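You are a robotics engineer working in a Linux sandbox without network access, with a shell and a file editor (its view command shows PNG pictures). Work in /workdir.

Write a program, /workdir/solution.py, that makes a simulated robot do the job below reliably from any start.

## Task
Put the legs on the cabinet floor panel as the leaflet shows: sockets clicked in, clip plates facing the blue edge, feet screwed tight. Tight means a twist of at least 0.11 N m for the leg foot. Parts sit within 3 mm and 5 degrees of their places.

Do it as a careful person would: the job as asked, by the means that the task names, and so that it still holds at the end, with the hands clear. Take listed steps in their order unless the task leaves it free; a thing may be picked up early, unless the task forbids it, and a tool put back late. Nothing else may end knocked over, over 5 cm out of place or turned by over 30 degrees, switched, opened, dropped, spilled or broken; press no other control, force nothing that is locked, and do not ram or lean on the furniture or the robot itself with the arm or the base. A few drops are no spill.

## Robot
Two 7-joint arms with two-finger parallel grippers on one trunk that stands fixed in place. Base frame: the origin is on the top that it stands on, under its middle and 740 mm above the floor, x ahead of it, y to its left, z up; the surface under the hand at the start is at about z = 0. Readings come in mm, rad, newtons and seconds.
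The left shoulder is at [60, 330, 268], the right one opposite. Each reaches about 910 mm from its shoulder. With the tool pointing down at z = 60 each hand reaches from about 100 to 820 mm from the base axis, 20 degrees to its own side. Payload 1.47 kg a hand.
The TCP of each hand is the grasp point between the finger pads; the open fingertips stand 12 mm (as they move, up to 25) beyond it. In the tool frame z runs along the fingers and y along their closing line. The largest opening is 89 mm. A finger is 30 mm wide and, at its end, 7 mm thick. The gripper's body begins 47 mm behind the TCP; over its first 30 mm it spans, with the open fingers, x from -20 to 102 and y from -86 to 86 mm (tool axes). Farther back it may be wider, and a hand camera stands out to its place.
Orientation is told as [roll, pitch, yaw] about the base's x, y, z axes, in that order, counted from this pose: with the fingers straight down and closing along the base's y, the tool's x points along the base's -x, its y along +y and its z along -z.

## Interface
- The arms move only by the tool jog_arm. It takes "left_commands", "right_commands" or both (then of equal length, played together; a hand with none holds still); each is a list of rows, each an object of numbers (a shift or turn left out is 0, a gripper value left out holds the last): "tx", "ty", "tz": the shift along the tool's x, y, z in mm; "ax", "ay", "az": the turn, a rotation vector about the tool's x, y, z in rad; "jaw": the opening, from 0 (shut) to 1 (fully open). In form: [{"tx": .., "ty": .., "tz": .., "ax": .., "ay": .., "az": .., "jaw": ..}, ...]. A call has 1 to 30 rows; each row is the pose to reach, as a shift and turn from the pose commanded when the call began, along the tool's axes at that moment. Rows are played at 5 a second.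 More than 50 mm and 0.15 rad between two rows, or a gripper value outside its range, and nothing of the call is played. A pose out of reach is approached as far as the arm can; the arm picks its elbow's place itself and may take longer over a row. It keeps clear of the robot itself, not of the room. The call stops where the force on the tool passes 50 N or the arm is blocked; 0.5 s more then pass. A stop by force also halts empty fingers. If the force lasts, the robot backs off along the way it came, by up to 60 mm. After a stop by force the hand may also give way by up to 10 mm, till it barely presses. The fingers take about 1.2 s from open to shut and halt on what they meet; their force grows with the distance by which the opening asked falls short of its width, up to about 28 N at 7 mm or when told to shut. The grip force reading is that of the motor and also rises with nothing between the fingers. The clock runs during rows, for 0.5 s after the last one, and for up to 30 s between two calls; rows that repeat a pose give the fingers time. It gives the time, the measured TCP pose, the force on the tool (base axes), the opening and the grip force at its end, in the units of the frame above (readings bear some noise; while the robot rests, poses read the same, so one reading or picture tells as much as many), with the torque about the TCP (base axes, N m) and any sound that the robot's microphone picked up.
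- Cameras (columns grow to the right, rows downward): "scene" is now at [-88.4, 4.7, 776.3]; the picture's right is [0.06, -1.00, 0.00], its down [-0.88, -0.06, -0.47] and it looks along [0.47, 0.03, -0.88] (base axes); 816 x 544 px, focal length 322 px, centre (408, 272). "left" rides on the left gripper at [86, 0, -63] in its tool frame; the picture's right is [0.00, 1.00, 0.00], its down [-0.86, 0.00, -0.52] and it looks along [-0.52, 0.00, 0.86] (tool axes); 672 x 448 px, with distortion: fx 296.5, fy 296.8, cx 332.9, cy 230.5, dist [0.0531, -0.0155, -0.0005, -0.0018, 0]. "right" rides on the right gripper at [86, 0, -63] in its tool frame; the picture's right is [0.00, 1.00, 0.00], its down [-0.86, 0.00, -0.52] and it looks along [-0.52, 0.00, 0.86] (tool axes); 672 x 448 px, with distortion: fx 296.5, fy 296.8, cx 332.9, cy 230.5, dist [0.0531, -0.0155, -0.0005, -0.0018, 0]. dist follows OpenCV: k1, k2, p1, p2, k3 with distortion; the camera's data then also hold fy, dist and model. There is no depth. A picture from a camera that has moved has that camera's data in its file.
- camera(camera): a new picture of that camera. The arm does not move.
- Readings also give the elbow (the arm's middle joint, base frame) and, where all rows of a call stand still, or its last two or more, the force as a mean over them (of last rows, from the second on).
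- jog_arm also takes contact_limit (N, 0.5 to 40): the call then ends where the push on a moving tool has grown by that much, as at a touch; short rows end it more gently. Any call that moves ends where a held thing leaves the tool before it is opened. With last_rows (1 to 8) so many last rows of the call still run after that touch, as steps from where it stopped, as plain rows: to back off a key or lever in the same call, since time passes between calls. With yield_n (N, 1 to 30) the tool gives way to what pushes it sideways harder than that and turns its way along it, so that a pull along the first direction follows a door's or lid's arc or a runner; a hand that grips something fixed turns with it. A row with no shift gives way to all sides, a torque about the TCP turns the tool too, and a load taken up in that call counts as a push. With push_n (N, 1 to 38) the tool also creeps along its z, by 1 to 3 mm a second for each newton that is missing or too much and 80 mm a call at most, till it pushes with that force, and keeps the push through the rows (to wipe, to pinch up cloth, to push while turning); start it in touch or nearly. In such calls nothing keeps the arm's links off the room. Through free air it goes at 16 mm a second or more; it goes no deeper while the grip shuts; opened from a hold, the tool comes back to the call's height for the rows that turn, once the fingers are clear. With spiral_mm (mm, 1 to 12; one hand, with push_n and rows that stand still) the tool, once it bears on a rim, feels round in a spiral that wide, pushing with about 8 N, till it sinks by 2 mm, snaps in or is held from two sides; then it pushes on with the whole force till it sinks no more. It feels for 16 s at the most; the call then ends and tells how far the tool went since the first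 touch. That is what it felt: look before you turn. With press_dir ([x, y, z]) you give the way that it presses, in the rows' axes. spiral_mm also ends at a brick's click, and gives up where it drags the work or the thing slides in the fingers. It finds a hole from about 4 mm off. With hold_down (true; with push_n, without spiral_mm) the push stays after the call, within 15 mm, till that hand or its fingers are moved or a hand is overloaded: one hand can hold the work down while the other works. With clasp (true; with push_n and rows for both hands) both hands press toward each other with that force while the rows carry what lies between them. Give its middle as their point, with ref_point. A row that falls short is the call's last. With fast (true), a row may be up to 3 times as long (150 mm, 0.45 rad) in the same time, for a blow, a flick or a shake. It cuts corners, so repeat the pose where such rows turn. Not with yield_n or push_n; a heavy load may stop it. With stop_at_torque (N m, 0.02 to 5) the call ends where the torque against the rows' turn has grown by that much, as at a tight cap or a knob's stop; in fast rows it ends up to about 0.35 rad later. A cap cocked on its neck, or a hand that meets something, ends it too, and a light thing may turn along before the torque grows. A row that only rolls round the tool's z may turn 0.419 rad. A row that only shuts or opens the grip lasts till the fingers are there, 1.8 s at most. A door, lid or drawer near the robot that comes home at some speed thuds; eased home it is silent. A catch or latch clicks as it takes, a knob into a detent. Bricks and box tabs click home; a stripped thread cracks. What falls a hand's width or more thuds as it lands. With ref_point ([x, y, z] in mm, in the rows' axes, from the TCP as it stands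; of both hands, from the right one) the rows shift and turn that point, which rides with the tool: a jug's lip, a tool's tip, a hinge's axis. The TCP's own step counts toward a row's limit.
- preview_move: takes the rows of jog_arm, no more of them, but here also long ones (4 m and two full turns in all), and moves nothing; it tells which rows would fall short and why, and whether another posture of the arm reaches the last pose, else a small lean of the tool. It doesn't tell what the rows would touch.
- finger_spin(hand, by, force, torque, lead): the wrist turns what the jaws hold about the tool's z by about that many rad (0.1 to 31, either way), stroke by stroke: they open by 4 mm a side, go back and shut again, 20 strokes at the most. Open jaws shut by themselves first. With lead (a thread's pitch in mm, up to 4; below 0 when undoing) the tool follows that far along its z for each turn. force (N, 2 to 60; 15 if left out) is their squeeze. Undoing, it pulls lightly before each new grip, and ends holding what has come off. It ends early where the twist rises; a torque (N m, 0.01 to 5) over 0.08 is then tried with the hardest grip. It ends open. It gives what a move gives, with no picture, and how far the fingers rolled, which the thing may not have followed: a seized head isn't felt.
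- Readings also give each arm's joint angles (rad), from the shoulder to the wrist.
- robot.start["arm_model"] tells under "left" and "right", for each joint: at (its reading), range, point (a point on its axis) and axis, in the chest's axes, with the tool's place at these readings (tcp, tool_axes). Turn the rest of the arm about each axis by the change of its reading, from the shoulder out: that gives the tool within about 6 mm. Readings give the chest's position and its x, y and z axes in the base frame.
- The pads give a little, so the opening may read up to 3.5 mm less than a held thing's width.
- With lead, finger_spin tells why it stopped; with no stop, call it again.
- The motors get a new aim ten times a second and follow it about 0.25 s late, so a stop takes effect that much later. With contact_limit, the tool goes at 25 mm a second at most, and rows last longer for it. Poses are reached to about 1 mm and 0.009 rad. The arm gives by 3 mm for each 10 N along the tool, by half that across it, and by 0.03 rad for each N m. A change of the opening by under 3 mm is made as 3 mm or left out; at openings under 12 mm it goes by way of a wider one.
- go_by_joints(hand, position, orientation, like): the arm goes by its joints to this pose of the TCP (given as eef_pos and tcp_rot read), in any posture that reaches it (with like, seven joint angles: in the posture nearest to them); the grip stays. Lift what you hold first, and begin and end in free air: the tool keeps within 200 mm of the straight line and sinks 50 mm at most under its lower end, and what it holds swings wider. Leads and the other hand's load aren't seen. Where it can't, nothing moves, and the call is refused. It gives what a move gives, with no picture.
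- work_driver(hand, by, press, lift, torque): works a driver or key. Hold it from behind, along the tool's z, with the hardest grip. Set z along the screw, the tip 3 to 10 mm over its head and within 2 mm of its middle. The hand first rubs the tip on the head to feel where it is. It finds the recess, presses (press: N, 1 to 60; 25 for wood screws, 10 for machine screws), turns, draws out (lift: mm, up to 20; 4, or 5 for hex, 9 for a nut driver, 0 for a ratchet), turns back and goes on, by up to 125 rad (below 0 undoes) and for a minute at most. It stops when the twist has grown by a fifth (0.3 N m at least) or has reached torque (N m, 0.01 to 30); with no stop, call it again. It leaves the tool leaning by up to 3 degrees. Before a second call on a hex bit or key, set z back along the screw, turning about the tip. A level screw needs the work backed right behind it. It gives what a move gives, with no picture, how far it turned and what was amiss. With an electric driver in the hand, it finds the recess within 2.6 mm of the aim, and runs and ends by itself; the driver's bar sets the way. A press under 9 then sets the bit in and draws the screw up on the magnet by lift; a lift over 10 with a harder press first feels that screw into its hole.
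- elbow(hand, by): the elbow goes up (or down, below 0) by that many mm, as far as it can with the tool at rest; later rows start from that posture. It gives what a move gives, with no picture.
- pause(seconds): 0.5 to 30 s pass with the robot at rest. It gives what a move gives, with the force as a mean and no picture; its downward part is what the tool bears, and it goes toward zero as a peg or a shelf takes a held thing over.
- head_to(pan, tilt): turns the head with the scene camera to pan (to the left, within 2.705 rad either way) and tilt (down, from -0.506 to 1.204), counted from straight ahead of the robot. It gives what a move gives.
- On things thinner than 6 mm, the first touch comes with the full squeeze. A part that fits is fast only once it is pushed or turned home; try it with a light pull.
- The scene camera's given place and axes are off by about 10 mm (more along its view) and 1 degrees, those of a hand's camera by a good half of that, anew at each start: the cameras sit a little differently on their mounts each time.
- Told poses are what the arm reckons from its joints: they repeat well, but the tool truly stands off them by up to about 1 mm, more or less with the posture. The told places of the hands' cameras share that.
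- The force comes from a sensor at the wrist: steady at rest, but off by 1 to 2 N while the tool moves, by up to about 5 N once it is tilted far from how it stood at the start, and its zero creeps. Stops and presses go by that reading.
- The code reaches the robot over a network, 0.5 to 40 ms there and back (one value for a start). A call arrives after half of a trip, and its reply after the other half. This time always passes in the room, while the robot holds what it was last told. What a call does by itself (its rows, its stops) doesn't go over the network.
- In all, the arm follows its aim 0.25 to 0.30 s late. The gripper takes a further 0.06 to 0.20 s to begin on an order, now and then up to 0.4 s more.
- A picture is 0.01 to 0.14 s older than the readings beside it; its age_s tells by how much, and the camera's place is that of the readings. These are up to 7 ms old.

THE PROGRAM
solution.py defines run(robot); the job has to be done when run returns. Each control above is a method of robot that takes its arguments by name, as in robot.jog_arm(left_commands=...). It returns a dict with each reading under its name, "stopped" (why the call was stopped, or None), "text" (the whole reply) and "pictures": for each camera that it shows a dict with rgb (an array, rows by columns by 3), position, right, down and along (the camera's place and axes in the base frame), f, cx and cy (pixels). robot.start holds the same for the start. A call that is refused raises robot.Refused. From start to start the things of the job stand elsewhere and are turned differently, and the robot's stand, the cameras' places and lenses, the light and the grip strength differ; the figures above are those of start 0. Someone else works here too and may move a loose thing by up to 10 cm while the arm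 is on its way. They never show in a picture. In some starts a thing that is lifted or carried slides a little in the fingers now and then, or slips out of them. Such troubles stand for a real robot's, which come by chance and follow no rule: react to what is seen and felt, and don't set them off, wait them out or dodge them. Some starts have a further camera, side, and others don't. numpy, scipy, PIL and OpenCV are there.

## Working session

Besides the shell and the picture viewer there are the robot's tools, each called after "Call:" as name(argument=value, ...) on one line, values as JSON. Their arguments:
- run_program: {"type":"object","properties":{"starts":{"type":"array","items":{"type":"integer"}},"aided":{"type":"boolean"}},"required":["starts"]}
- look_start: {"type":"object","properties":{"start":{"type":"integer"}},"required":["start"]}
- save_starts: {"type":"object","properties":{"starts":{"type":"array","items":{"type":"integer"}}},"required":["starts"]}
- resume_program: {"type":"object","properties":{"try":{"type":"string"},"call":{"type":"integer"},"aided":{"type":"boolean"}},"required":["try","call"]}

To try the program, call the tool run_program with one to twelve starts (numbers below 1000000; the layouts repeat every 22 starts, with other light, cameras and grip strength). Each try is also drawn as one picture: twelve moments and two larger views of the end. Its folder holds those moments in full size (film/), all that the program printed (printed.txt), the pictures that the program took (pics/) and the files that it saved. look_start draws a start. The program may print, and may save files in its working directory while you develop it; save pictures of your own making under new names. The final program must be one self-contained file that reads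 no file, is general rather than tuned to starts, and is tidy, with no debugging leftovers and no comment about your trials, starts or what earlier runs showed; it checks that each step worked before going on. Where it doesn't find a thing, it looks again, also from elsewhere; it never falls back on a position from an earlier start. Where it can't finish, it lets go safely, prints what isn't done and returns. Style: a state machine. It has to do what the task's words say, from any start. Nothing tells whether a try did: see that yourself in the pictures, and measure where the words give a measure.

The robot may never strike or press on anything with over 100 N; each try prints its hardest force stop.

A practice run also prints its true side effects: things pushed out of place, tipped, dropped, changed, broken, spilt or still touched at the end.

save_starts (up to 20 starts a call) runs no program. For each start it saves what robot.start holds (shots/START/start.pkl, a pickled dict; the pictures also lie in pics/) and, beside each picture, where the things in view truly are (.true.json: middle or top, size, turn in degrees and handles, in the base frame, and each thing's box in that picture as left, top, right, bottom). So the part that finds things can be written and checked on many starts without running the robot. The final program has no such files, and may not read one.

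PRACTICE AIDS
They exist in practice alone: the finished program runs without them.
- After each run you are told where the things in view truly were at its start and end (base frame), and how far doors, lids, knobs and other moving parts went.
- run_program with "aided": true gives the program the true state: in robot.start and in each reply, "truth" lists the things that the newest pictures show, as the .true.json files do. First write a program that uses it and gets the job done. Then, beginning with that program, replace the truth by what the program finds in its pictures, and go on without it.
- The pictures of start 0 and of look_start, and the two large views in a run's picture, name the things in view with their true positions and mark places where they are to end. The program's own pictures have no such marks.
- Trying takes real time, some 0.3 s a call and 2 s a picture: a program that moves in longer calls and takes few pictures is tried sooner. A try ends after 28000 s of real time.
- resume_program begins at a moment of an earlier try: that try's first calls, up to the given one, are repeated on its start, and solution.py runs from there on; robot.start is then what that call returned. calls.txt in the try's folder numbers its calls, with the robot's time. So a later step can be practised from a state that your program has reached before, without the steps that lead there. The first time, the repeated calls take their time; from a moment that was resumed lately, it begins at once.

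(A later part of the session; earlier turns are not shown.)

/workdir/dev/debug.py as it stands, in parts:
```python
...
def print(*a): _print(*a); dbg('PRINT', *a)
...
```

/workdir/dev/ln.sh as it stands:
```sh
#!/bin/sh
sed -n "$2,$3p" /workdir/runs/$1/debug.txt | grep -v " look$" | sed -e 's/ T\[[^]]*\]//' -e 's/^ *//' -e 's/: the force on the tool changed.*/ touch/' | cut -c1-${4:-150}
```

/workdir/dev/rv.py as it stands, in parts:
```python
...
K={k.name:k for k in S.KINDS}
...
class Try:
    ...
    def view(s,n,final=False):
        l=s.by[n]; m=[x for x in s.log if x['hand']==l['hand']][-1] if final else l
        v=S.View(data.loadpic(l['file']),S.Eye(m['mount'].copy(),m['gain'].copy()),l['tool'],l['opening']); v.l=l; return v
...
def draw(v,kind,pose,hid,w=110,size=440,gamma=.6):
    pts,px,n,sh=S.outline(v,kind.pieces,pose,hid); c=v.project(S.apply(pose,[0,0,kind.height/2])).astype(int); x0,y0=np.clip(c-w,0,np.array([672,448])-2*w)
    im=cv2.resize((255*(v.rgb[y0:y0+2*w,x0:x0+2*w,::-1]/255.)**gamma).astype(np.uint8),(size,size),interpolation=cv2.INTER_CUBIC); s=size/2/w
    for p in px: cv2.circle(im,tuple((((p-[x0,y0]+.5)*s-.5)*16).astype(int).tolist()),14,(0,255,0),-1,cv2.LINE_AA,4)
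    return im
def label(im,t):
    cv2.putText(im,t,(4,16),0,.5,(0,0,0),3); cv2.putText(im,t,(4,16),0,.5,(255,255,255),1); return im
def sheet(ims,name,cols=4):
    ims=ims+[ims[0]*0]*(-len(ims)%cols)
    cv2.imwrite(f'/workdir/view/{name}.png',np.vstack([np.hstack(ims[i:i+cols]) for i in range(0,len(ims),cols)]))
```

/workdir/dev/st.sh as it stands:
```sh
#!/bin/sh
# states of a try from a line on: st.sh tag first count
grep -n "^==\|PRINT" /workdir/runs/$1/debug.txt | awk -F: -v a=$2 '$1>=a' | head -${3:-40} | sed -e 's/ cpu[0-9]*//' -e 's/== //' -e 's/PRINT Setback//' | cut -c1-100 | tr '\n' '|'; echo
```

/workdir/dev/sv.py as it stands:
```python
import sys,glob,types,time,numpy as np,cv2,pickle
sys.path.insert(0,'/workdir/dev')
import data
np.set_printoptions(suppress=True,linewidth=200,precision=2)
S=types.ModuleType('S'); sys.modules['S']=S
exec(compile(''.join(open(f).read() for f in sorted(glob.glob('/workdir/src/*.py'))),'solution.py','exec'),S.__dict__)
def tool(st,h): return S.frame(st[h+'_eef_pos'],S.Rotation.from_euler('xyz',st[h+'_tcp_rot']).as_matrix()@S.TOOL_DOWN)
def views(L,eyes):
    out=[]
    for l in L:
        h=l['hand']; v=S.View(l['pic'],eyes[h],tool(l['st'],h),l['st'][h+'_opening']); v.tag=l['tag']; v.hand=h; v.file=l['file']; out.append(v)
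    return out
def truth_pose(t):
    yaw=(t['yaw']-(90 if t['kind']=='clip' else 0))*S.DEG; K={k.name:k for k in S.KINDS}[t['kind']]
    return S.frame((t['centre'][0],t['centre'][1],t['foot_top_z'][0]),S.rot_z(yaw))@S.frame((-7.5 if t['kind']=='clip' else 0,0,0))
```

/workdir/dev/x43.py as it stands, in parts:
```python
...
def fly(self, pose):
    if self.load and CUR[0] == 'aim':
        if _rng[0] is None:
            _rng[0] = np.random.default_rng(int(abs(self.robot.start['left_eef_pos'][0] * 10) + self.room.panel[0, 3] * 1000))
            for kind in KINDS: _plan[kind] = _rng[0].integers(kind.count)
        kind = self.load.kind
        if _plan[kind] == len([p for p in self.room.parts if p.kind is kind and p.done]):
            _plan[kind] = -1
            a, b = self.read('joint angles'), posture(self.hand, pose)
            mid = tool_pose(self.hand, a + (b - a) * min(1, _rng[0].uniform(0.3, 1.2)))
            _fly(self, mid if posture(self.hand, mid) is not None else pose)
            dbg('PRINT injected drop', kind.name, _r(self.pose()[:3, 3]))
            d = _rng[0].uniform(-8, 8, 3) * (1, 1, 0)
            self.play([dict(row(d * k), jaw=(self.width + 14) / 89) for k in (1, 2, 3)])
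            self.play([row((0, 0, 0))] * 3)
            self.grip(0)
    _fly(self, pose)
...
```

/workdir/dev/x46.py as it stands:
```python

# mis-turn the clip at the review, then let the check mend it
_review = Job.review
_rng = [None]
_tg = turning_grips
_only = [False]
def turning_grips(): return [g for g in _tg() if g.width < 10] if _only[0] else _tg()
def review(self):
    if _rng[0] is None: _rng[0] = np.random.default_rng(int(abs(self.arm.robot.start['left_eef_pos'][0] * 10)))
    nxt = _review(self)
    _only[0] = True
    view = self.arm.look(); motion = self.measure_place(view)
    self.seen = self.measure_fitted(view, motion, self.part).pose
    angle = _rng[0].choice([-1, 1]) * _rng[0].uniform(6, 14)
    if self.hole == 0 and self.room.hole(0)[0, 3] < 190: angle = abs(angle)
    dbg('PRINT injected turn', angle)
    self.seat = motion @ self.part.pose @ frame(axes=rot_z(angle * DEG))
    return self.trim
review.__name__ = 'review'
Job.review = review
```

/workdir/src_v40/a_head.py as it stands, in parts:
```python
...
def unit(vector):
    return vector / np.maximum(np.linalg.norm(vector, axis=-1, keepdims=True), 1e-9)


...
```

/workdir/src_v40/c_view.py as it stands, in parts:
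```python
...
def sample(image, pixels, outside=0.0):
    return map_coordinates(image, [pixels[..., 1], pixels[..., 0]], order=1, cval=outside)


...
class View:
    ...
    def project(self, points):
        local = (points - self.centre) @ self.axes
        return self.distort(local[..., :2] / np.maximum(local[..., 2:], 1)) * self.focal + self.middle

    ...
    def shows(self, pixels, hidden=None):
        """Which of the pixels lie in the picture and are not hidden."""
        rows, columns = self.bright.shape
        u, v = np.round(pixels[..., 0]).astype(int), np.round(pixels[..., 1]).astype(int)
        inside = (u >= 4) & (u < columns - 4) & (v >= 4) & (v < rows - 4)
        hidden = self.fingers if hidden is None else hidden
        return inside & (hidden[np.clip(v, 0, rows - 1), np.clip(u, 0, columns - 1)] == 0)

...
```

```bash
cd /workdir; sed -i 's/self.robot.start/self.arm.robot.start/' dev/x46.py; grep -n "turning_way\|PLATE_THICKNESS" src/*.py | cut -c1-140; dev/st.sh 041_start231 1 200; grep -n "stopped\|touch" runs/041_start231/debug.txt | grep -v "cont4\|cont2.5\|stop0.26" | cut -c1-170
```

```text
src/i_plan.py:5:PLATE_WIDTH, PLATE_THICKNESS = 50.0, 4.5
src/i_plan.py:234:    tips += [((32.7, end * (17 + 15 * np.cos(lean)), 15 - 15 * np.sin(lean)), end * QUARTER, lean, PLATE_THICKNESS, 10)
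src/i_plan.py:241:def turning_way(arms, clip, seat):
src/j_job.py:457:        way = turning_way(arms, self.seen, self.seat)
src/j_job.py:460:            way = turning_way(arms, self.seen, self.seat)
1:survey|26:calibrate_closely|48:choose|50:pick right socket [239.6, -168.0, 0.0] hole 1 lean 0 room 17 op 60|60:: the socket slipped out of the fingers|61:recover|66:search|90:choose|92:inspect|103:choose|105:pick right socket [181.4, -97.4, 34.8] hole None lean 20 room 16 op 71|117:put_down|128:choose|130:inspect|143:choose|145:pick left socket [276.0, 93.5, 51.6] hole None lean 30 room 16 op 60|160:put_down|172:choose|174:inspect|186:choose|188:pick left socket [263.0, 177.1, 19.2] hole 0 lean 30 room 17 op 60|201:aim|207:insert|215:click|218:let_go|222:check|226:choose|228:pick left socket [292.1, 567.4, 0.0] hole 2 lean 0 room 17 op 60|241:aim|248:insert|255:click|258:let_go|263:check|267:choose|269:pick left socket [539.8, 462.2, 0.0] hole 1 lean 0 room 17 op 60|285:aim|292:insert|296:click|301:let_go|306:check|310:choose|314:pick right socket [231.4, -319.1, 0.0] hole None lean 20 room 17 op 60|331:put_down|341:choose|343:pick right socket [260.0, 170.5, 19.0] hole 3 lean 0 room 17 op 60|358:aim|364:insert|370:click|373:let_go|379:check|383:choose|385:pick right leg [324.2, -235.4, 0.0] hole 1 lean 0 room 17 op 52|397:aim|404:insert|410:let_go|414:check|418:choose|420:pick right leg [52.9, -202.1, 0.0] hole 0 lean 30 room 17 op 52|433:aim|442:insert|459:let_go|464:check|468:choose|473:pick left leg [182.2, 551.4, 0.0] hole 2 lean 0 room 17 op 52|485:aim|492:insert|500:let_go|504:check|508:choose|510:pick left leg [382.4, 614.7, 0.0] hole 3 lean 0 room 17 op 52|522:aim|529:insert|553:let_go|557:check|561:choose|563:pick left clip [47.7, -132.3, 0.0] hole 1 lean 0 room 16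 op 62|576:aim|583:insert|589:let_go|592:check|596:choose|598:shove|605:choose|607:inspect|618:choose|620:pick left clip [199.9, 467.3, -0.1] hole None lean 20 room 17 op 62|634:put_down|644:choose|646:pick left clip [260.0, 170.5, 19.0] hole 0 lean 30 room 16 op 62|659:aim|666:aim|673:insert|700:: the clip did not go in|701:recover|704:aim|709:insert|735:: the clip did not go in|736:recover|739:aim|740:put_down|750:choose|752:pick left clip [260.0, 170.5, 19.0] hole 0 lean 30 room 16 op 62|760:choose|762:pick left clip [260.9, 162.2, 19.0] hole 0 lean 30 room 16 op 62|776:aim|782:insert|790:let_go|794:check|798:choose|800:pick left foot [411.6, -184.6, 0.0] hole 0 lean 30 room 17 op 67|816:aim|821:insert|826:start_thread|829:screw|1026:check|1030:choose|1032:pick left foot [136.4, -61.8, 0.0] hole 2 lean 0 room 17 op 67|1046:aim|1051:insert|1058:start_thread|1061:screw|1133:check|1137:choose|1139:pick left foot [53.2, 229.0, 0.0] hole None lean 30 room 17 op 67|1153:put_down|1164:choose|1166:pick left foot [260.0, 170.5, 19.0] hole 1 lean 0 room 17 op 67|1178:aim|1183:insert|1188:start_thread|1191:screw|1287:check|1291:choose|1293:pick left foot [71.2, 432.5, 0.0] hole None lean 30 room 17 op 67|1307:put_down|1317:choose|1319:pick left foot [260.0, 170.5, 19.0] hole 3 lean 0 room 17 op 67|1331:aim|1336:insert|1342:start_thread|1345:screw|1429:check|1433:choose|1435:PRINT Traceback (most recent call last):|
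59:   54 t89 r jog5  [240.1 -166.8 142.0] [0.1 0.2 -139.9] F[0.0 0.0 -0.3] T[0.01 0.01 -0.01] op28.1 stopped in row 5 (right hand): the held thing left the tool; the comm
447:   337 t544 r jog24 cont8 [188.5 310.0 112.6] [0.3 -30.2 175.7] F[0.4 -0.5 -0.3] T[-0.02 -0.01 -0.00] op37.6 stopped in row 13 (right hand): the force on the tool cha
452:   342 t552 r jog23 cont8 [188.4 308.8 113.4] [0.1 -30.2 173.2] F[0.2 0.4 1.3] T[0.03 0.02 0.02] op37.6 stopped in row 13 (right hand): the force on the tool changed 
456:   346 t558 r jog26 cont8 [187.9 309.6 113.0] [0.2 -30.0 175.6] F[0.8 -0.6 -0.5] T[-0.12 -0.13 0.03] op37.6 stopped in row 14 (right hand): the force on the tool chan
496:   373 t601 l jog24 cont8 [345.4 310.9 115.2] [-0.3 -0.2 51.2] F[-0.2 -0.3 -0.4] T[0.00 0.05 0.00] op37.6 stopped in row 11 (left hand): the force on the tool changed
498:   375 t606 l jog15 cont8 [345.2 310.9 101.6] [-0.3 -0.2 51.2] F[-1.1 -0.5 0.3] T[0.07 0.02 -0.01] op37.6 stopped in row 15 (left hand): the force on the tool changed
532:   396 t637 l jog24 cont8 [344.8 30.0 120.2] [0.2 0.4 -84.6] F[0.1 0.6 1.1] T[0.04 0.06 -0.01] op37.2 stopped in row 8 (left hand): the force on the tool changed by a
537:   401 t643 l jog25 cont8 [344.2 30.3 119.1] [0.7 0.5 -87.2] F[-0.2 0.2 0.5] T[0.11 0.05 -0.01] op37.2 stopped in row 9 (left hand): the force on the tool changed by 
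541:   405 t648 l jog24 cont8 [344.7 29.7 120.1] [0.3 0.3 -89.8] F[-0.4 0.2 0.6] T[0.10 -0.01 0.01] op37.2 stopped in row 8 (left hand): the force on the tool changed by 
545:   409 t653 l jog25 cont8 [344.6 30.0 119.5] [0.3 0.4 -87.3] F[0.0 0.8 0.8] T[0.03 0.00 -0.01] op37.2 stopped in row 9 (left hand): the force on the tool changed by a
549:   413 t658 l jog24 cont8 [344.0 31.6 118.4] [0.4 -0.2 -89.3] F[0.2 0.2 0.0] T[0.00 -0.09 0.01] op37.2 stopped in row 9 (left hand): the force on the tool changed by 
551:   415 t664 l jog18 cont8 [344.2 31.5 105.0] [0.4 -0.1 -89.2] F[0.9 0.2 1.2] T[0.08 -0.07 0.09] op37.2 stopped in row 17 (left hand): the force on the tool changed by
```

View /workdir/runs/041_start231/film.png

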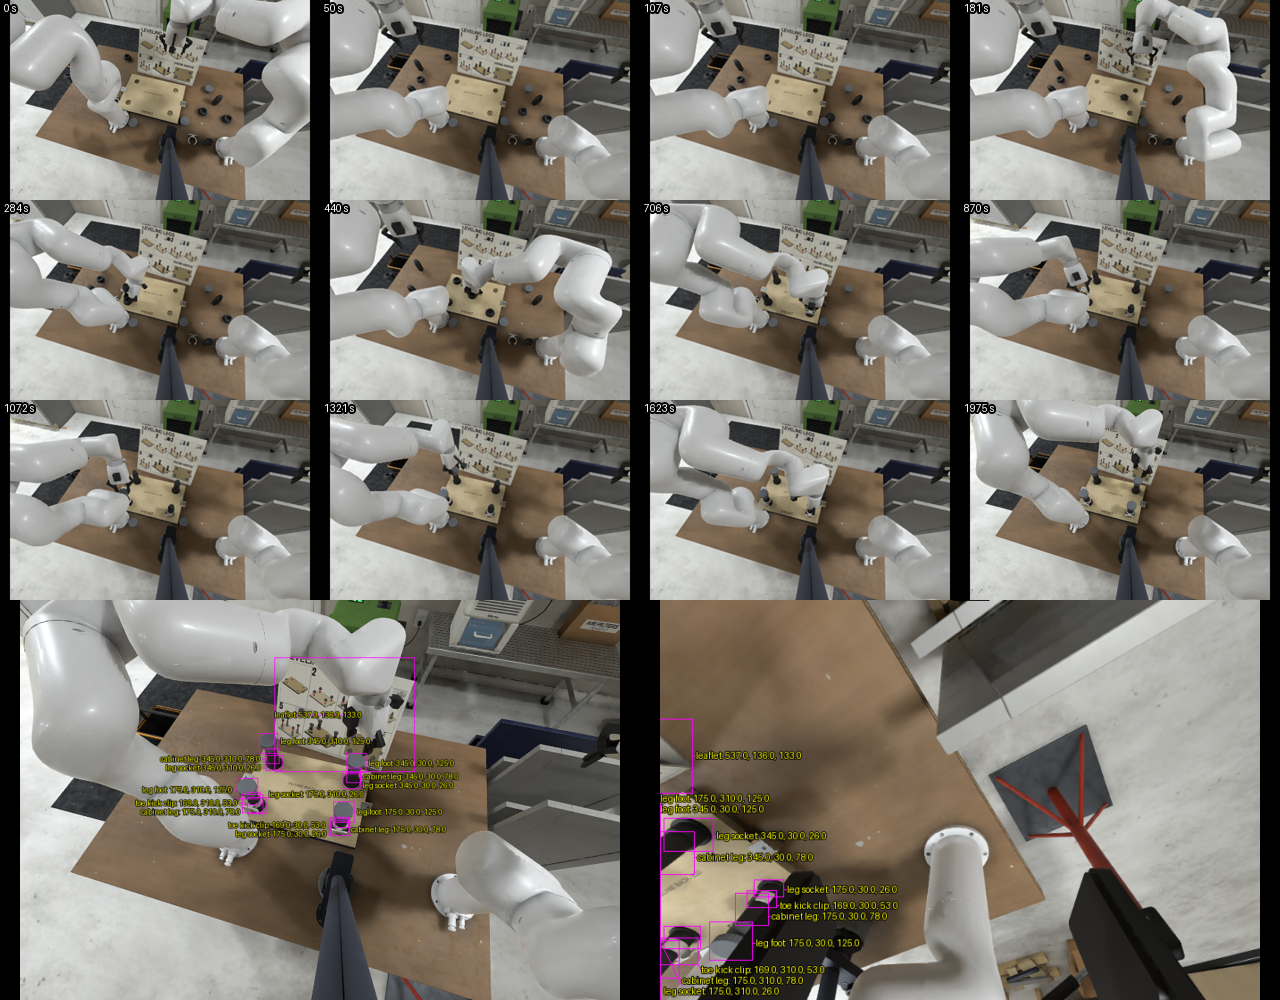

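```bash
cd /workdir; sed -n 646,798p runs/041_start231/debug.txt | grep -v " look$" | sed -e 's/^ *//' -e 's/stopped in row.*/STOP/' | cut -c1-135 | awk 'NR<62 || NR>118'
```

```text
== pick cpu84 left clip [260.0, 170.5, 19.0] hole 0 lean 30 room 16 op 62
480 t788 l jog1  [300.8 179.8 147.1] [-0.4 -20.2 -165.5] F[0.3 0.1 0.3] T[-0.01 0.05 0.00] op62.8  
481 t791 l go_  [206.7 138.7 163.0] [-0.2 -30.1 31.2] F[0.4 -0.2 -0.2] T[0.03 0.09 -0.02] op62.8  
482 t793 l jog1 cont8 [207.7 138.9 138.9] [0.2 -29.7 31.0] F[0.4 0.0 0.1] T[0.00 0.10 -0.03] op62.8  
484 t796 l jog4 cont8 [242.1 159.2 73.8] [0.2 -30.2 30.6] F[0.2 -0.6 0.4] T[0.05 0.10 -0.01] op62.8  
486 t797 l jog1  [240.5 160.3 73.2] [-0.3 -30.1 30.3] F[0.3 0.2 0.0] T[-0.03 0.08 -0.05] op62.8  
487 t799 l jog7 cont6 [251.2 166.5 52.2] [-0.3 -30.1 30.4] F[0.2 -0.2 -0.1] T[0.03 0.02 0.02] op62.8  
488 t802 l jog1  [251.1 166.5 52.2] [-0.4 -30.1 30.4] F[0.2 -0.4 0.0] T[0.06 0.02 0.04] op46.4  
489 t803 l jog5  [218.5 148.2 142.4] [-0.3 -30.0 30.3] F[0.0 -0.3 -0.3] T[0.03 -0.00 0.00] op46.4  
load clip s0.29 in tool [6.01, 0.45, 34.52] ax[-28.9, -0.3] yaw-162.6 moved [0.2, 0.5, 0.3] [-0.0, 0.1, 0.5]
== aim cpu84
491 t804 l jog1  [218.0 148.2 166.5] [-0.3 -30.1 30.3] F[0.6 -0.2 0.2] T[0.01 0.09 0.03] op46.4  
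492 t807 l go_  [236.9 239.4 254.4] [-0.2 -30.4 -164.6] F[0.0 -0.1 -0.2] T[0.02 -0.03 0.05] op46.4  
493 t811 l jog4 cont8 [187.3 313.8 213.3] [-0.7 -29.9 -164.4] F[0.2 -0.1 0.1] T[0.02 -0.02 0.06] op46.4  
load clip s0.21 in tool [3.34, -3.16, 37.7] ax[-32.2, -1.3] yaw-135.9 moved [4.7, -2.5, -1.4] [-1.0, 4.0, -23.3]
panel [0.14, -0.14, -0.0] 0.0
== aim cpu85
495 t813 l jog4  [237.4 239.2 253.3] [-0.8 -30.0 -164.5] F[0.3 0.1 0.2] T[0.01 -0.02 0.07] op46.4  
496 t814 l go_  [240.7 243.4 253.7] [-1.2 -34.2 -140.9] F[0.3 0.0 0.2] T[0.04 -0.01 0.04] op46.4  
497 t819 l jog4 cont8 [192.0 319.3 214.3] [-1.7 -34.0 -140.8] F[0.1 0.1 -0.2] T[0.02 -0.01 0.05] op46.4  
load clip s0.35 in tool [3.38, -2.91, 37.82] ax[-32.3, -1.3] yaw-135.8 moved [-0.1, 0.2, -0.1] [-0.0, 0.1, -0.0]
panel [0.07, 0.21, 0.0] -0.0
== insert cpu85
499 t821 l jog2 cont8 [192.0 318.9 170.7] [-1.9 -34.4 -140.6] F[0.3 0.1 0.0] T[0.02 -0.00 0.05] op46.4  
500 t824 l jog10 cont3 [191.5 318.8 143.6] [-1.9 -34.4 -140.7] F[0.2 -0.3 -0.2] T[0.05 0.01 0.03] op46.4  
501 t824 l jog2  [192.4 318.8 143.3] [-1.9 -34.4 -140.7] F[0.0 -0.2 -0.3] T[0.03 0.01 0.04] op46.4  
502 t826 l jog23 cont2.5 [192.6 318.8 138.3] [-1.9 -34.4 -140.7] F[-0.2 0.0 1.0] T[-0.02 -0.05 0.03] op46.4 STOP
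503 t828 l jog3  [192.7 318.8 138.1] [-1.8 -34.8 -140.7] F[-1.4 -0.5 6.7] T[-0.16 0.11 0.03] op46.4  
504 t828 l jog2  [192.2 318.7 143.2] [-1.9 -34.4 -140.7] F[-0.1 0.3 0.3] T[-0.02 -0.03 0.02] op46.4  
505 t830 l jog23 cont2.5 [192.6 318.7 138.3] [-1.9 -34.4 -140.7] F[0.0 -0.4 0.6] T[0.03 0.00 -0.02] op46.4 STOP
506 t832 l jog3  [192.7 318.6 138.1] [-1.8 -34.8 -140.7] F[-1.5 -0.8 6.3] T[-0.12 0.11 0.01] op46.4  
507 t832 l jog2  [193.0 318.5 143.1] [-1.9 -34.4 -140.7] F[-0.2 0.0 -0.2] T[0.00 -0.03 0.02] op46.4  
508 t834 l jog2  [193.2 317.8 143.1] [-1.9 -34.4 -140.7] F[-0.1 0.2 -0.1] T[-0.02 -0.01 0.02] op46.4  
509 t835 l jog23 cont2.5 [192.8 317.4 138.4] [-1.9 -34.4 -140.7] F[-0.2 -0.4 1.0] T[0.01 -0.03 0.00] op46.4 STOP
510 t836 l jog3  [192.8 317.4 138.1] [-1.8 -34.8 -140.7] F[-1.7 -0.6 6.6] T[-0.12 0.14 0.02] op46.4  
511 t837 l jog2  [192.5 317.4 143.0] [-1.9 -34.4 -140.7] F[-0.1 -0.3 -0.2] T[0.01 -0.01 -0.01] op46.4  
512 t838 l jog2  [193.3 317.7 142.8] [-1.9 -34.4 -140.7] F[0.0 -0.3 -0.2] T[0.02 0.01 -0.01] op46.4  
513 t839 l jog2  [194.5 316.8 142.9] [-1.9 -34.4 -140.7] F[-0.1 -0.1 -0.3] T[-0.01 0.00 0.01] op46.4  
514 t840 l jog2  [193.4 316.5 142.8] [-1.9 -34.4 -140.7] F[0.1 -0.1 -0.2] T[0.00 0.03 -0.01] op46.4  
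515 t842 l jog23 cont2.5 [193.8 316.6 138.7] [-1.9 -34.4 -140.7] F[0.0 -0.3 1.2] T[0.03 -0.01 -0.01] op46.4 STOP
516 t843 l jog3  [193.8 316.5 138.3] [-1.8 -34.8 -140.7] F[-1.6 -0.7 6.5] T[-0.10 0.14 0.00] op46.4  
517 t844 l jog2  [194.2 316.5 143.1] [-1.9 -34.4 -140.7] F[0.1 -0.2 0.7] T[0.06 -0.03 -0.03] op46.4  
518 t846 l jog23 cont2.5 [193.9 316.7 138.8] [-1.9 -34.5 -140.7] F[-0.1 0.1 0.2] T[-0.06 0.06 0.02] op46.4 STOP
519 t847 l jog3  [193.9 316.6 138.5] [-1.9 -34.8 -140.7] F[-1.6 -0.5 5.5] T[-0.18 0.22 0.02] op46.4  
520 t848 l jog2  [193.7 316.3 142.5] [-1.9 -34.4 -140.7] F[-0.2 -0.3 -0.2] T[0.02 -0.03 -0.00] op46.4  
521 t849 l jog2  [194.0 315.5 142.7] [-1.9 -34.4 -140.7] F[-0.2 0.0 0.0] T[0.01 -0.04 0.02] op46.4  
522 t851 l jog23 cont2.5 [193.9 315.7 138.8] [-1.9 -34.4 -140.6] F[0.0 0.1 0.4] T[-0.04 0.10 -0.02] op46.4 STOP
523 t852 l jog3  [193.8 315.7 138.3] [-2.0 -34.8 -140.6] F[-1.4 -0.2 5.5] T[-0.14 0.29 -0.04] op46.4  
524 t853 l jog2  [193.6 315.8 142.7] [-1.9 -34.4 -140.7] F[0.2 -0.1 -0.8] T[-0.04 0.08 -0.02] op46.4  
PRINT Setback: the clip did not go in
== recover cpu85
joints left [-0.023, -0.63, -0.243, 2.852, 0.106, 1.456, 0.454]
525 t855 l jog6  [194.0 315.9 233.4] [-1.9 -34.4 -140.7] F[0.1 0.3 -0.4] T[-0.06 0.01 0.02] op46.4  
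== aim cpu85
526 t856 l jog1 cont8 [191.9 319.0 213.9] [-1.3 -34.6 -140.5] F[0.2 0.1 -0.3] T[-0.04 0.01 0.02] op46.4  
load clip s0.23 in tool [3.46, -2.92, 37.64] ax[-32.2, -1.3] yaw-133.0 moved [-0.1, -0.1, 0.1] [0.0, -0.0, -2.8]
panel [-0.18, -0.09, 0.01] -0.01
== insert cpu85
528 t859 l jog2 cont8 [190.9 319.5 171.1] [-1.4 -33.8 -138.1] F[0.7 -0.1 -0.1] T[-0.01 0.07 -0.03] op46.4  
529 t861 l jog10 cont3 [190.8 319.8 142.6] [-1.4 -33.8 -138.2] F[0.5 0.2 -0.5] T[-0.06 0.07 0.00] op46.4  
530 t863 l jog23 cont2.5 [190.9 319.8 138.3] [-1.4 -33.8 -138.1] F[0.0 -0.3 0.5] T[0.02 -0.00 -0.01] op46.4 STOP
load clip s0.28 in tool [6.47, 0.41, 33.63] ax[-28.7, -0.1] yaw-161.4 moved [-0.1, 0.4, 0.0] [-0.0, 0.0, -0.0]
== aim cpu89
581 t932 l go_  [236.9 239.6 253.6] [0.0 -30.0 -163.8] F[-0.1 0.0 0.0] T[-0.01 -0.04 0.01] op46.4  
582 t936 l jog4 cont8 [184.7 313.9 213.1] [-0.4 -29.9 -163.5] F[0.0 0.0 0.4] T[-0.01 -0.03 0.01] op46.4  
load clip s0.51 in tool [6.29, 0.21, 33.71] ax[-28.8, -0.1] yaw-161.7 moved [0.2, -0.1, 0.0] [-0.0, 0.1, 0.3]
panel [-0.2, -0.54, 0.0] -0.01
== insert cpu89
584 t939 l jog2 cont8 [186.2 313.4 170.0] [0.1 -30.2 -164.3] F[0.0 0.0 0.5] T[0.01 -0.06 0.00] op46.4  
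585 t941 l jog10 cont3 [186.1 313.4 142.4] [0.1 -30.3 -164.3] F[0.0 0.5 0.0] T[-0.06 -0.02 0.04] op46.4  
586 t944 l jog23 cont2.5 [186.3 313.1 135.9] [0.1 -30.2 -164.3] F[0.3 -0.1 0.0] T[0.01 0.06 -0.02] op46.4 STOP
587 t945 l jog3  [186.0 313.2 133.6] [0.1 -30.2 -164.3] F[0.1 -0.4 0.0] T[0.05 0.02 -0.04] op46.4  
588 t951 l jog30 cont2.5 [186.1 313.0 103.6] [0.1 -30.3 -164.3] F[0.2 -0.3 -0.1] T[0.04 0.04 -0.03] op46.4  
589 t958 l jog30 cont2.5 [186.4 313.0 75.9] [0.1 -30.2 -164.3] F[0.2 -0.4 0.5] T[0.03 -0.01 -0.02] op46.4 STOP
590 t959 l jog3  [186.6 313.0 75.8] [0.0 -30.3 -164.2] F[-2.1 -0.7 7.8] T[0.08 0.03 0.00] op46.4  
== let_go cpu89
591 t960 l jog2  [186.5 313.0 75.9] [0.1 -30.3 -164.3] F[-0.2 -0.2 0.8] T[0.05 0.02 -0.02] op46.4  
592 t961 l jog1  [186.5 313.0 75.8] [0.0 -30.3 -164.3] F[0.0 -0.3 0.2] T[0.03 -0.01 -0.02] op56.4  
593 t962 l jog4  [186.0 313.4 165.2] [0.0 -30.1 -164.3] F[0.2 -0.1 -0.1] T[0.01 0.05 -0.02] op56.4  
== check cpu89
panel [-0.1, -0.67, -0.0] -0.01
fitted clip 0 s0.79 off [-1.3, -0.1, -0.2] [0.2, -0.1, 0.4]
== choose cpu90
```

```bash
cd /workdir/dev; cat > t107.py <<'E'
from rv import *
T=Try(sys.argv[1]); last=None
room=T.room(T.log[-1]['n']); base=np.array(room.standing[-1])[:4]
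print('mapped leaflet base',base.round())
for l in T.log:
    if l['panel'] is None: continue
    v=T.view(l['n'],True); px=v.project(base)
    ok=v.shows(px,v.fingers)
    if ok.sum()<1: continue
    # offset of the front edge
    a,b=base[0],base[1]; d=S.unit(base[2]-base[0]); out=[]
    for s in (0.1,0.9):
        pts=a+(b-a)*s+np.arange(-30,40,1.)[:,None]*d+S.UP*2; p=v.project(pts); sh=v.shows(p,v.fingers)
        if sh.mean()<0.9: out.append(None); continue
        w=S.sample(v.wood,p); out.append(int(np.argmin(np.convolve(np.diff(w),np.ones(3),'same')))-30)
    if out!=[None,None]: print(l['n'],l['state'],out,end=' | ')
E
python3 t107.py 041_start231
```

```text
mapped leaflet base [[422. -72.   0.]
 [444. 347.   0.]
 [614. -82.   0.]
 [636. 337.   0.]]
28 calibrate_closely [-2, None] | 30 calibrate_closely [-1, -3] | 32 calibrate_closely [None, -4] | 34 calibrate_closely [None, -4] | 41 calibrate_closely [-1, None] | 45 calibrate_closely [None, -2] | 64 search [-4, -6] | 66 search [-4, -6] | 68 search [-2, None] | 70 search [None, -5] | 74 search [-4, None] | 76 search [-3, -7] | 78 search [-3, -5] | 118 inspect [1, 17] | 121 inspect [0, None] | 125 pick [19, 19] | 127 pick [-30, None] | 134 pick [14, 17] | 139 put_down [1, None] | 152 inspect [None, 18] | 155 inspect [1, None] | 186 pick [None, 17] | 193 pick [None, 17] | 197 aim [None, 17] | 210 check [None, 17] | 260 put_down [2, None] | 268 pick [2, None] | 281 aim [0, None] | 369 aim [None, 17] | 380 check [None, 18] | 383 pick [None, 16] | 385 pick [None, 15] | 390 pick [None, 16] | 393 aim [0, None] | 420 check [0, None] | 459 inspect [None, 21] | 483 pick [None, 21] | 485 pick [None, 30] | 490 pick [None, 20] | 567 pick [None, 18] | 598 pick [-24, None] | 608 pick [-23, None] | 827 aim [None, 16] | 907 check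 [2, -30] | 1042 check [None, 17] | 1047 pick [25, None] | 1049 pick [-30, None] | 1054 pick [22, None] | 1072 pick [1, None] | 1074 aim [0, None] | 1165 check [None, 15] | 
```

```bash
cd /workdir; dev/ln.sh 041_start231 88 142 140; cd dev; cat > t108.py <<'E'
from rv import *
T=Try(sys.argv[1]); ims=[]
for n in map(int,sys.argv[2:]):
    l=T.by[n]; v=T.view(n,True); kind=K[l['load'][0]]
    nxt=[x for x in T.log if x['n']>n and x['load']][0]
    for tag,p in (('before',l['load'][1]),('after',nxt['load'][1])):
        ims.append(label(draw(v,kind,v.tool@p,v.fingers,w=110,size=420),f'{n} {tag}'))
sheet(ims,'a',cols=2 if len(ims)<5 else 4)
E
python3 t108.py 041_start231 490 494
```

```text
79 t117 r go_  [294.4 -465.0 350.4] [0.0 0.0 150.1] F[-0.2 0.0 -0.2] op88.8  
== choose cpu22
loose [('s', 292.0, 567.0, 1.0), ('l', 182.0, 551.0, 1.0), ('f', 71.0, 432.0, 1.0), ('s', 540.0, 462.0, 0.9), ('l', 383.0, 615.0, 1.0), ('c'
== inspect cpu22
81 t122 r jog1  [294.3 -465.2 350.4] [0.0 0.0 150.1] F[-0.2 0.1 -0.2] op88.8  
82 t123 r jog1  [294.1 -464.9 375.0] [0.0 0.1 150.1] F[0.0 0.0 -0.2] op88.8  
83 t126 r go_  [198.8 -66.7 152.5] [0.1 -14.9 -122.6] F[-0.3 0.1 -0.4] op88.8  
85 t126 r jog1  [199.9 -66.8 152.8] [-0.1 -14.9 -122.7] F[-0.1 -0.2 -0.2] op88.8  
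86 t129 r go_  [149.6 -77.8 153.0] [0.1 -15.0 -32.5] F[0.0 0.0 -0.1] op88.8  
88 t130 r jog1  [149.6 -77.8 152.9] [0.1 -14.9 -32.7] F[-0.1 0.0 -0.2] op88.8  
89 t133 r go_  [210.0 -117.0 152.5] [0.1 -14.9 147.1] F[-0.3 0.2 -0.2] op88.8  
== choose cpu28
loose [('s', 292.0, 567.0, 1.0), ('l', 182.0, 551.0, 1.0), ('f', 71.0, 432.0, 1.0), ('s', 540.0, 462.0, 0.9), ('l', 383.0, 615.0, 1.0), ('c'
== pick cpu29 right socket [181.4, -97.4, 34.8] hole None lean 20 room 16 op 71
91 t140 r jog1  [210.0 -117.0 152.5] [0.1 -14.8 147.2] F[-0.3 0.3 -0.3] op70.8  
92 t142 r jog3 cont8 [217.3 -109.6 125.1] [-0.5 -20.3 162.9] F[-0.4 0.1 0.2] op70.8  
94 t146 r jog3 cont8 [196.2 -102.1 63.7] [-0.6 -19.9 163.1] F[-0.1 0.1 -0.1] op70.8  
96 t146 r jog1  [195.5 -102.5 65.8] [-0.7 -19.9 161.6] F[-0.1 0.0 -0.2] op70.8  
97 t149 r jog10 cont6 [183.4 -98.8 30.4] [-0.6 -19.9 161.6] F[-0.1 0.1 0.0] op70.8  
98 t151 r jog1  [183.5 -98.7 30.7] [-0.6 -19.9 161.6] F[0.1 0.1 0.2] op57.1  
99 t152 r jog6  [208.0 -107.3 125.8] [-0.6 -19.9 161.6] F[0.0 0.0 -0.5] op57.1  
load socket s0.72 in tool [-3.62, -0.6, -2.76] ax[19.2, 0.1] yaw41.6 moved [-0.4, -0.5, 0.3] [0.1, 0.1, 0.0]
== put_down cpu30
101 t159 r jog2  [208.0 -107.5 151.4] [-0.6 -19.8 161.6] F[0.1 0.0 -0.5] op57.1  
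102 t164 r go_  [329.6 110.1 176.8] [-0.4 53.3 14.8] F[0.0 0.1 -0.3] op56.9  
103 t167 r jog3 cont8 [330.1 109.9 121.2] [-0.4 53.3 14.7] F[0.0 0.0 -0.3] op56.9  
load socket s0.84 in tool [-4.25, 0.43, -3.44] ax[19.3, 0.1] yaw41.6 moved [0.4, 1.0, -0.9] [0.0, 0.1, 0.0]
105 t171 r jog5 cont8 [271.2 93.4 78.3] [0.4 53.3 15.4] F[0.1 0.0 -0.3] op56.9  
106 t172 r jog5 cont4 [271.0 93.4 60.6] [0.4 53.3 15.4] F[-0.3 0.1 0.2] op56.9  
107 t175 r jog14 cont2.5 [271.0 93.8 52.4] [0.4 53.3 15.4] F[-0.3 0.3 0.8] op56.9 stopped in row 10 (right hand) touch
108 t176 r jog1  [271.0 93.8 52.4] [0.4 53.3 15.4] F[-0.4 0.0 0.6] op68.8  
109 t177 r jog4  [348.6 114.7 111.9] [0.5 53.2 15.5] F[-0.4 -0.1 0.5] op68.4  
== choose cpu35
loose [('s', 292.0, 567.0, 1.0), ('l', 182.0, 551.0, 1.0), ('f', 71.0, 432.0, 1.0), ('s', 540.0, 462.0, 0.9), ('l', 383.0, 615.0, 1.0), ('c'
== inspect cpu35
110 t179 r jog1  [348.6 114.2 111.8] [0.5 53.7 15.5] F[-0.4 0.0 0.5] op88.3  
111 t181 r jog7  [384.8 31.9 241.9] [0.3 53.5 15.4] F[-0.5 0.2 0.1] op88.3  
112 t184 r go_  [294.5 -465.3 349.7] [0.0 -0.2 149.9] F[-0.3 0.1 0.7] op88.8  
113 t185 l jog1  [293.8 465.1 350.0] [0.1 0.1 -150.2] F[-0.3 0.4 -0.1] op88.8  
114 t187 l go_  [290.3 70.8 180.3] [-0.2 -15.1 148.7] F[-0.4 0.2 0.4] op88.8  
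116 t188 l jog1  [290.9 71.6 180.8] [0.1 -15.1 148.7] F[-0.1 0.3 0.1] op88.8  
117 t190 l go_  [241.5 59.9 181.2] [-0.1 -15.0 58.8] F[-0.2 -0.2 -0.1] op88.8  
119 t191 l jog1  [241.7 59.7 181.2] [-0.1 -14.9 59.0] F[0.1 -0.2 -0.1] op88.8  
120 t195 l go_  [278.9 121.3 180.9] [0.3 -15.0 -121.3] F[-0.4 0.6 0.2] op88.8  
```

View /workdir/view/a.png

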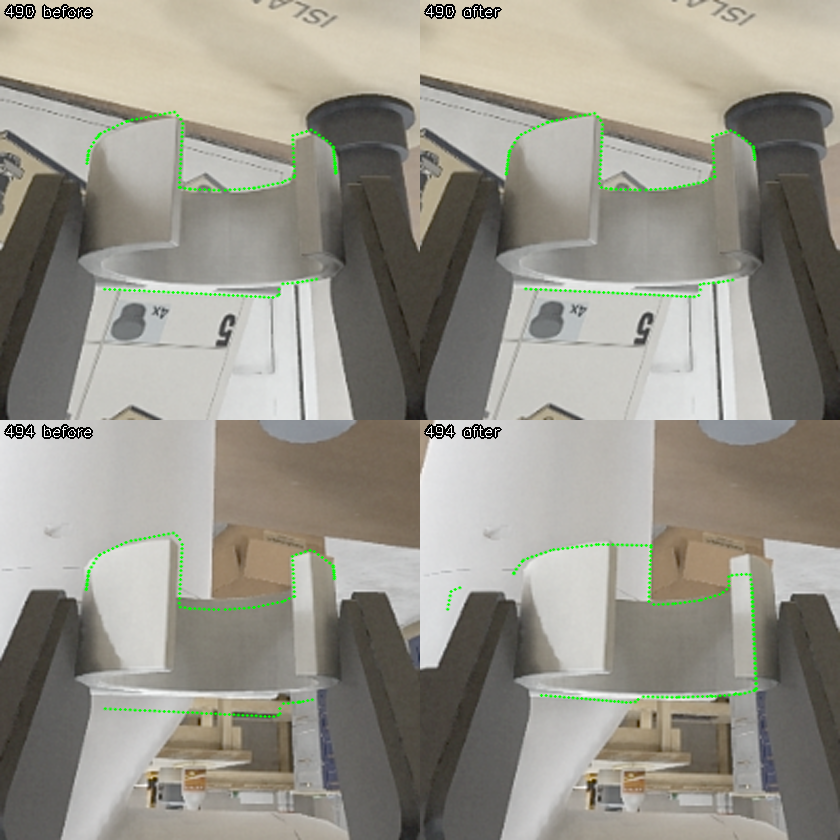

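```bash
cd /workdir; grep -n "refused" runs/0[34]*/debug.txt | cut -c1-150 | tail -20; sed -n '/^def fit_part/,/^def fit_resting/p' src/e_find.py; sed -n '/^def outline/,/^def /p' src/*.py | head -60; grep -n "def fit_edges" -A45 src/c_view.py
```

```text
runs/032_start18/debug.txt:193:PRINT Setback: go_by_joints was refused: it found no way there; nothing moved
runs/037_start148/debug.txt:565:PRINT Setback: go_by_joints was refused: it found no way there; nothing moved
runs/038_start162/debug.txt:397:PRINT Setback: go_by_joints was refused: it found no way there; nothing moved
runs/038_start163/debug.txt:647:PRINT Setback: go_by_joints was refused: it found no way there; nothing moved
runs/039_start187/debug.txt:297:PRINT Setback: go_by_joints was refused: it found no way there; nothing moved
runs/039_start187/debug.txt:303:PRINT Setback: go_by_joints was refused: it found no way there; nothing moved
runs/039_start187/debug.txt:309:PRINT Setback: go_by_joints was refused: it found no way there; nothing moved
runs/039_start187/debug.txt:646:PRINT Setback: go_by_joints was refused: it found no way there; nothing moved
runs/039_start187/debug.txt:653:PRINT Setback: go_by_joints was refused: it found no way there; nothing moved
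runs/040_start203/debug.txt:484:PRINT Setback: go_by_joints was refused: it found no way there; nothing moved
runs/040_start214/debug.txt:543:PRINT Setback: go_by_joints was refused: it found no way there; nothing moved
runs/041_start225/debug.txt:484:PRINT Setback: go_by_joints was refused: it found no way there; nothing moved
def fit_part(looks, kind, pose, pivot, spread, reaches=(8, 5, 3, 2.5)):
    """Move a pose till the part's outline lies on edges; the score is high where it does, with no wood inside.

    A look is a view with the mask of what is hidden in it. The pose shifts and turns in the pivot
    frame; spread tells how far it may be off along each of the six freedoms."""
    spread, values, local = np.array(spread, float), np.zeros(6), inverse(pivot) @ pose

    def moved(v):
        return pivot @ frame(v[:3] * spread[:3], turn(v[3:] * spread[3:])) @ local

    def misses(v):
        at = moved(v)
        return np.concatenate([(view.project(apply(at, points)) * normals).sum(1) - found
                               for (view, _), (points, normals, found, _, _) in zip(looks, matches)])

    for reach in reaches:
        matches = [match_outline(view, hidden, kind, moved(values), reach) for view, hidden in looks]
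        rise, shown = np.concatenate([match[3] for match in matches]), np.mean([match[4] for match in matches])
        if len(rise) < 12:
            return Part(kind, pose, 0.0, shown, np.inf)
        strength, miss = ramp(rise, 0.02, max(0.05, 0.6 * np.median(rise))), misses(values)
        slopes = np.stack([(misses(values + 0.01 * step) - miss) / 0.01 for step in np.eye(6)], 1)
        change = np.zeros(6)
        for scale in reach * np.array([1, 0.5, 0.25, 0.2, 0.2]):
            weight = 0.5 * strength / (1 + ((miss + slopes @ change) / scale) ** 2)
            change = -np.linalg.solve((slopes.T * weight) @ slopes + np.eye(6), slopes.T @ (weight * miss) + values)
        values = values + change
    pose, agreement = moved(values), np.mean(strength * ramp(-np.abs(misses(values)), -1.6, -0.8))
    not_wood = np.mean([mean_at(view, 1 - view.wood, apply(pose, kind.inner), view.fingers) for view, _ in looks])
    return Part(kind, pose, agreement * not_wood * ramp(shown, 0.1, 0.25), shown,
                np.linalg.norm(pose[:3, 3] - looks[0][0].centre) / max(shown, 0.05))


def ranked(parts):
    return sorted(parts, key=lambda part: -part.score)


def mean_at(view, image, points, hidden):
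    """The image's mean at these sets of points; it shrinks where few of a set are shown."""
    pixels = view.project(points)
    shown = view.shows(pixels, hidden)
    return (sample(image, pixels) * shown).sum(-1) / np.maximum(shown.sum(-1), 0.35 * shown.shape[-1])


def right_tone(view, kind, marks, hidden):
    return ramp(mean_at(view, view.dark if kind.darkness > 0 else view.light, marks, hidden), 0.4, 0.8)


def likeness(view, kind, places, axes, hidden):
    """How well the colours agree with a part of this kind at each of these places."""
    not_wood = mean_at(view, 1 - view.wood, places[:, None] + kind.inner @ axes.T, hidden)
    return not_wood * right_tone(view, kind, places[:, None] + kind.marks @ axes.T, hidden)


def propose(view, kind, spots, hidden):
    """Poses, standing on some of these spots, at which the colours agree with the kind."""
    if kind is CLIP:
        spots = spots[mean_at(view, view.light, spots[:, None] + circle(22, 19, 12), hidden) > 0.4]
        spots = spots[mean_at(view, view.light, spots[:, None] + circle(5, 10, 5), hidden) < 0.4]
        yaws = np.arange(0, 360, 10) * DEG
    else:
        spots = spots[mean_at(view, 1 - view.wood, spots[:, None] + kind.inner[::7], hidden) > 0.6]
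        yaws = [0.0]
    if not len(spots):
        return []
    scores = np.stack([likeness(view, kind, spots, rot_z(yaw), hidden) for yaw in yaws], 1)
    best, poses = scores.max(1), []
    while best.max() > (0.5 if kind is CLIP else 0.7) and len(poses) < 12:
        index = best.argmax()
        near = np.linalg.norm(spots - spots[index], axis=1) < 18
        poses.append(frame(spots[near & (best > best[index] - 0.02)].mean(0), rot_z(yaws[scores[index].argmax()])))
        best[near] = 0
    return poses


def fit_resting(view, kind, pose, hidden):
def outline(view, pieces, pose, hidden):
    """Points on the silhouette of these pieces, with their pixels and outward normals."""
    points, normals, hulls = [], [], []
    for piece in pieces:
        pixels = view.project(apply(pose, piece))
        order = cv2.convexHull(pixels.astype(np.float32), returnPoints=False)[:, 0]
        sides = np.roll(pixels[order], -1, 0) - pixels[order]
        outward = unit(sides[:, ::-1] * (1, -1))
        hulls.append((outward, (outward * pixels[order]).sum(1)))
        lengths = np.r_[0, np.cumsum(np.linalg.norm(sides, axis=1))]
        at = np.interp(np.arange(1, lengths[-1], max(2.5, lengths[-1] / 150)), lengths, np.arange(len(lengths)))
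        side, share = at.astype(int), (at % 1)[:, None]
        points.append(piece[order[side]] * (1 - share) + piece[np.roll(order, -1)[side]] * share)
        normals.append(outward[side])
    points, normals = np.vstack(points), np.vstack(normals)
    pixels = view.project(apply(pose, points))
    free = np.all([((pixels + normals * step) @ outward.T - levels).max(1) > 0
                   for outward, levels in hulls for step in (0.5, 2.5)], 0)
    shown = free & view.shows(pixels, hidden)
    return points[shown], pixels[shown], normals[shown], shown.sum() / max(free.sum(), 1)


def match_outline(view, hidden, kind, pose, reach):
```

```bash
cd /workdir; grep -n "^ *348\|^348\|^ *347\b" runs/040_start203/calls.txt | cut -c1-400; sed -n 346,350p runs/040_start203/calls.txt | cut -c1-400
```

```text
347:347 533.9 s go_by_joints
348:348 538.4 s jog_arm
346 531.0 s jog_arm
347 533.9 s go_by_joints
348 538.4 s jog_arm
349 538.4 s camera
350 542.1 s jog_arm
```

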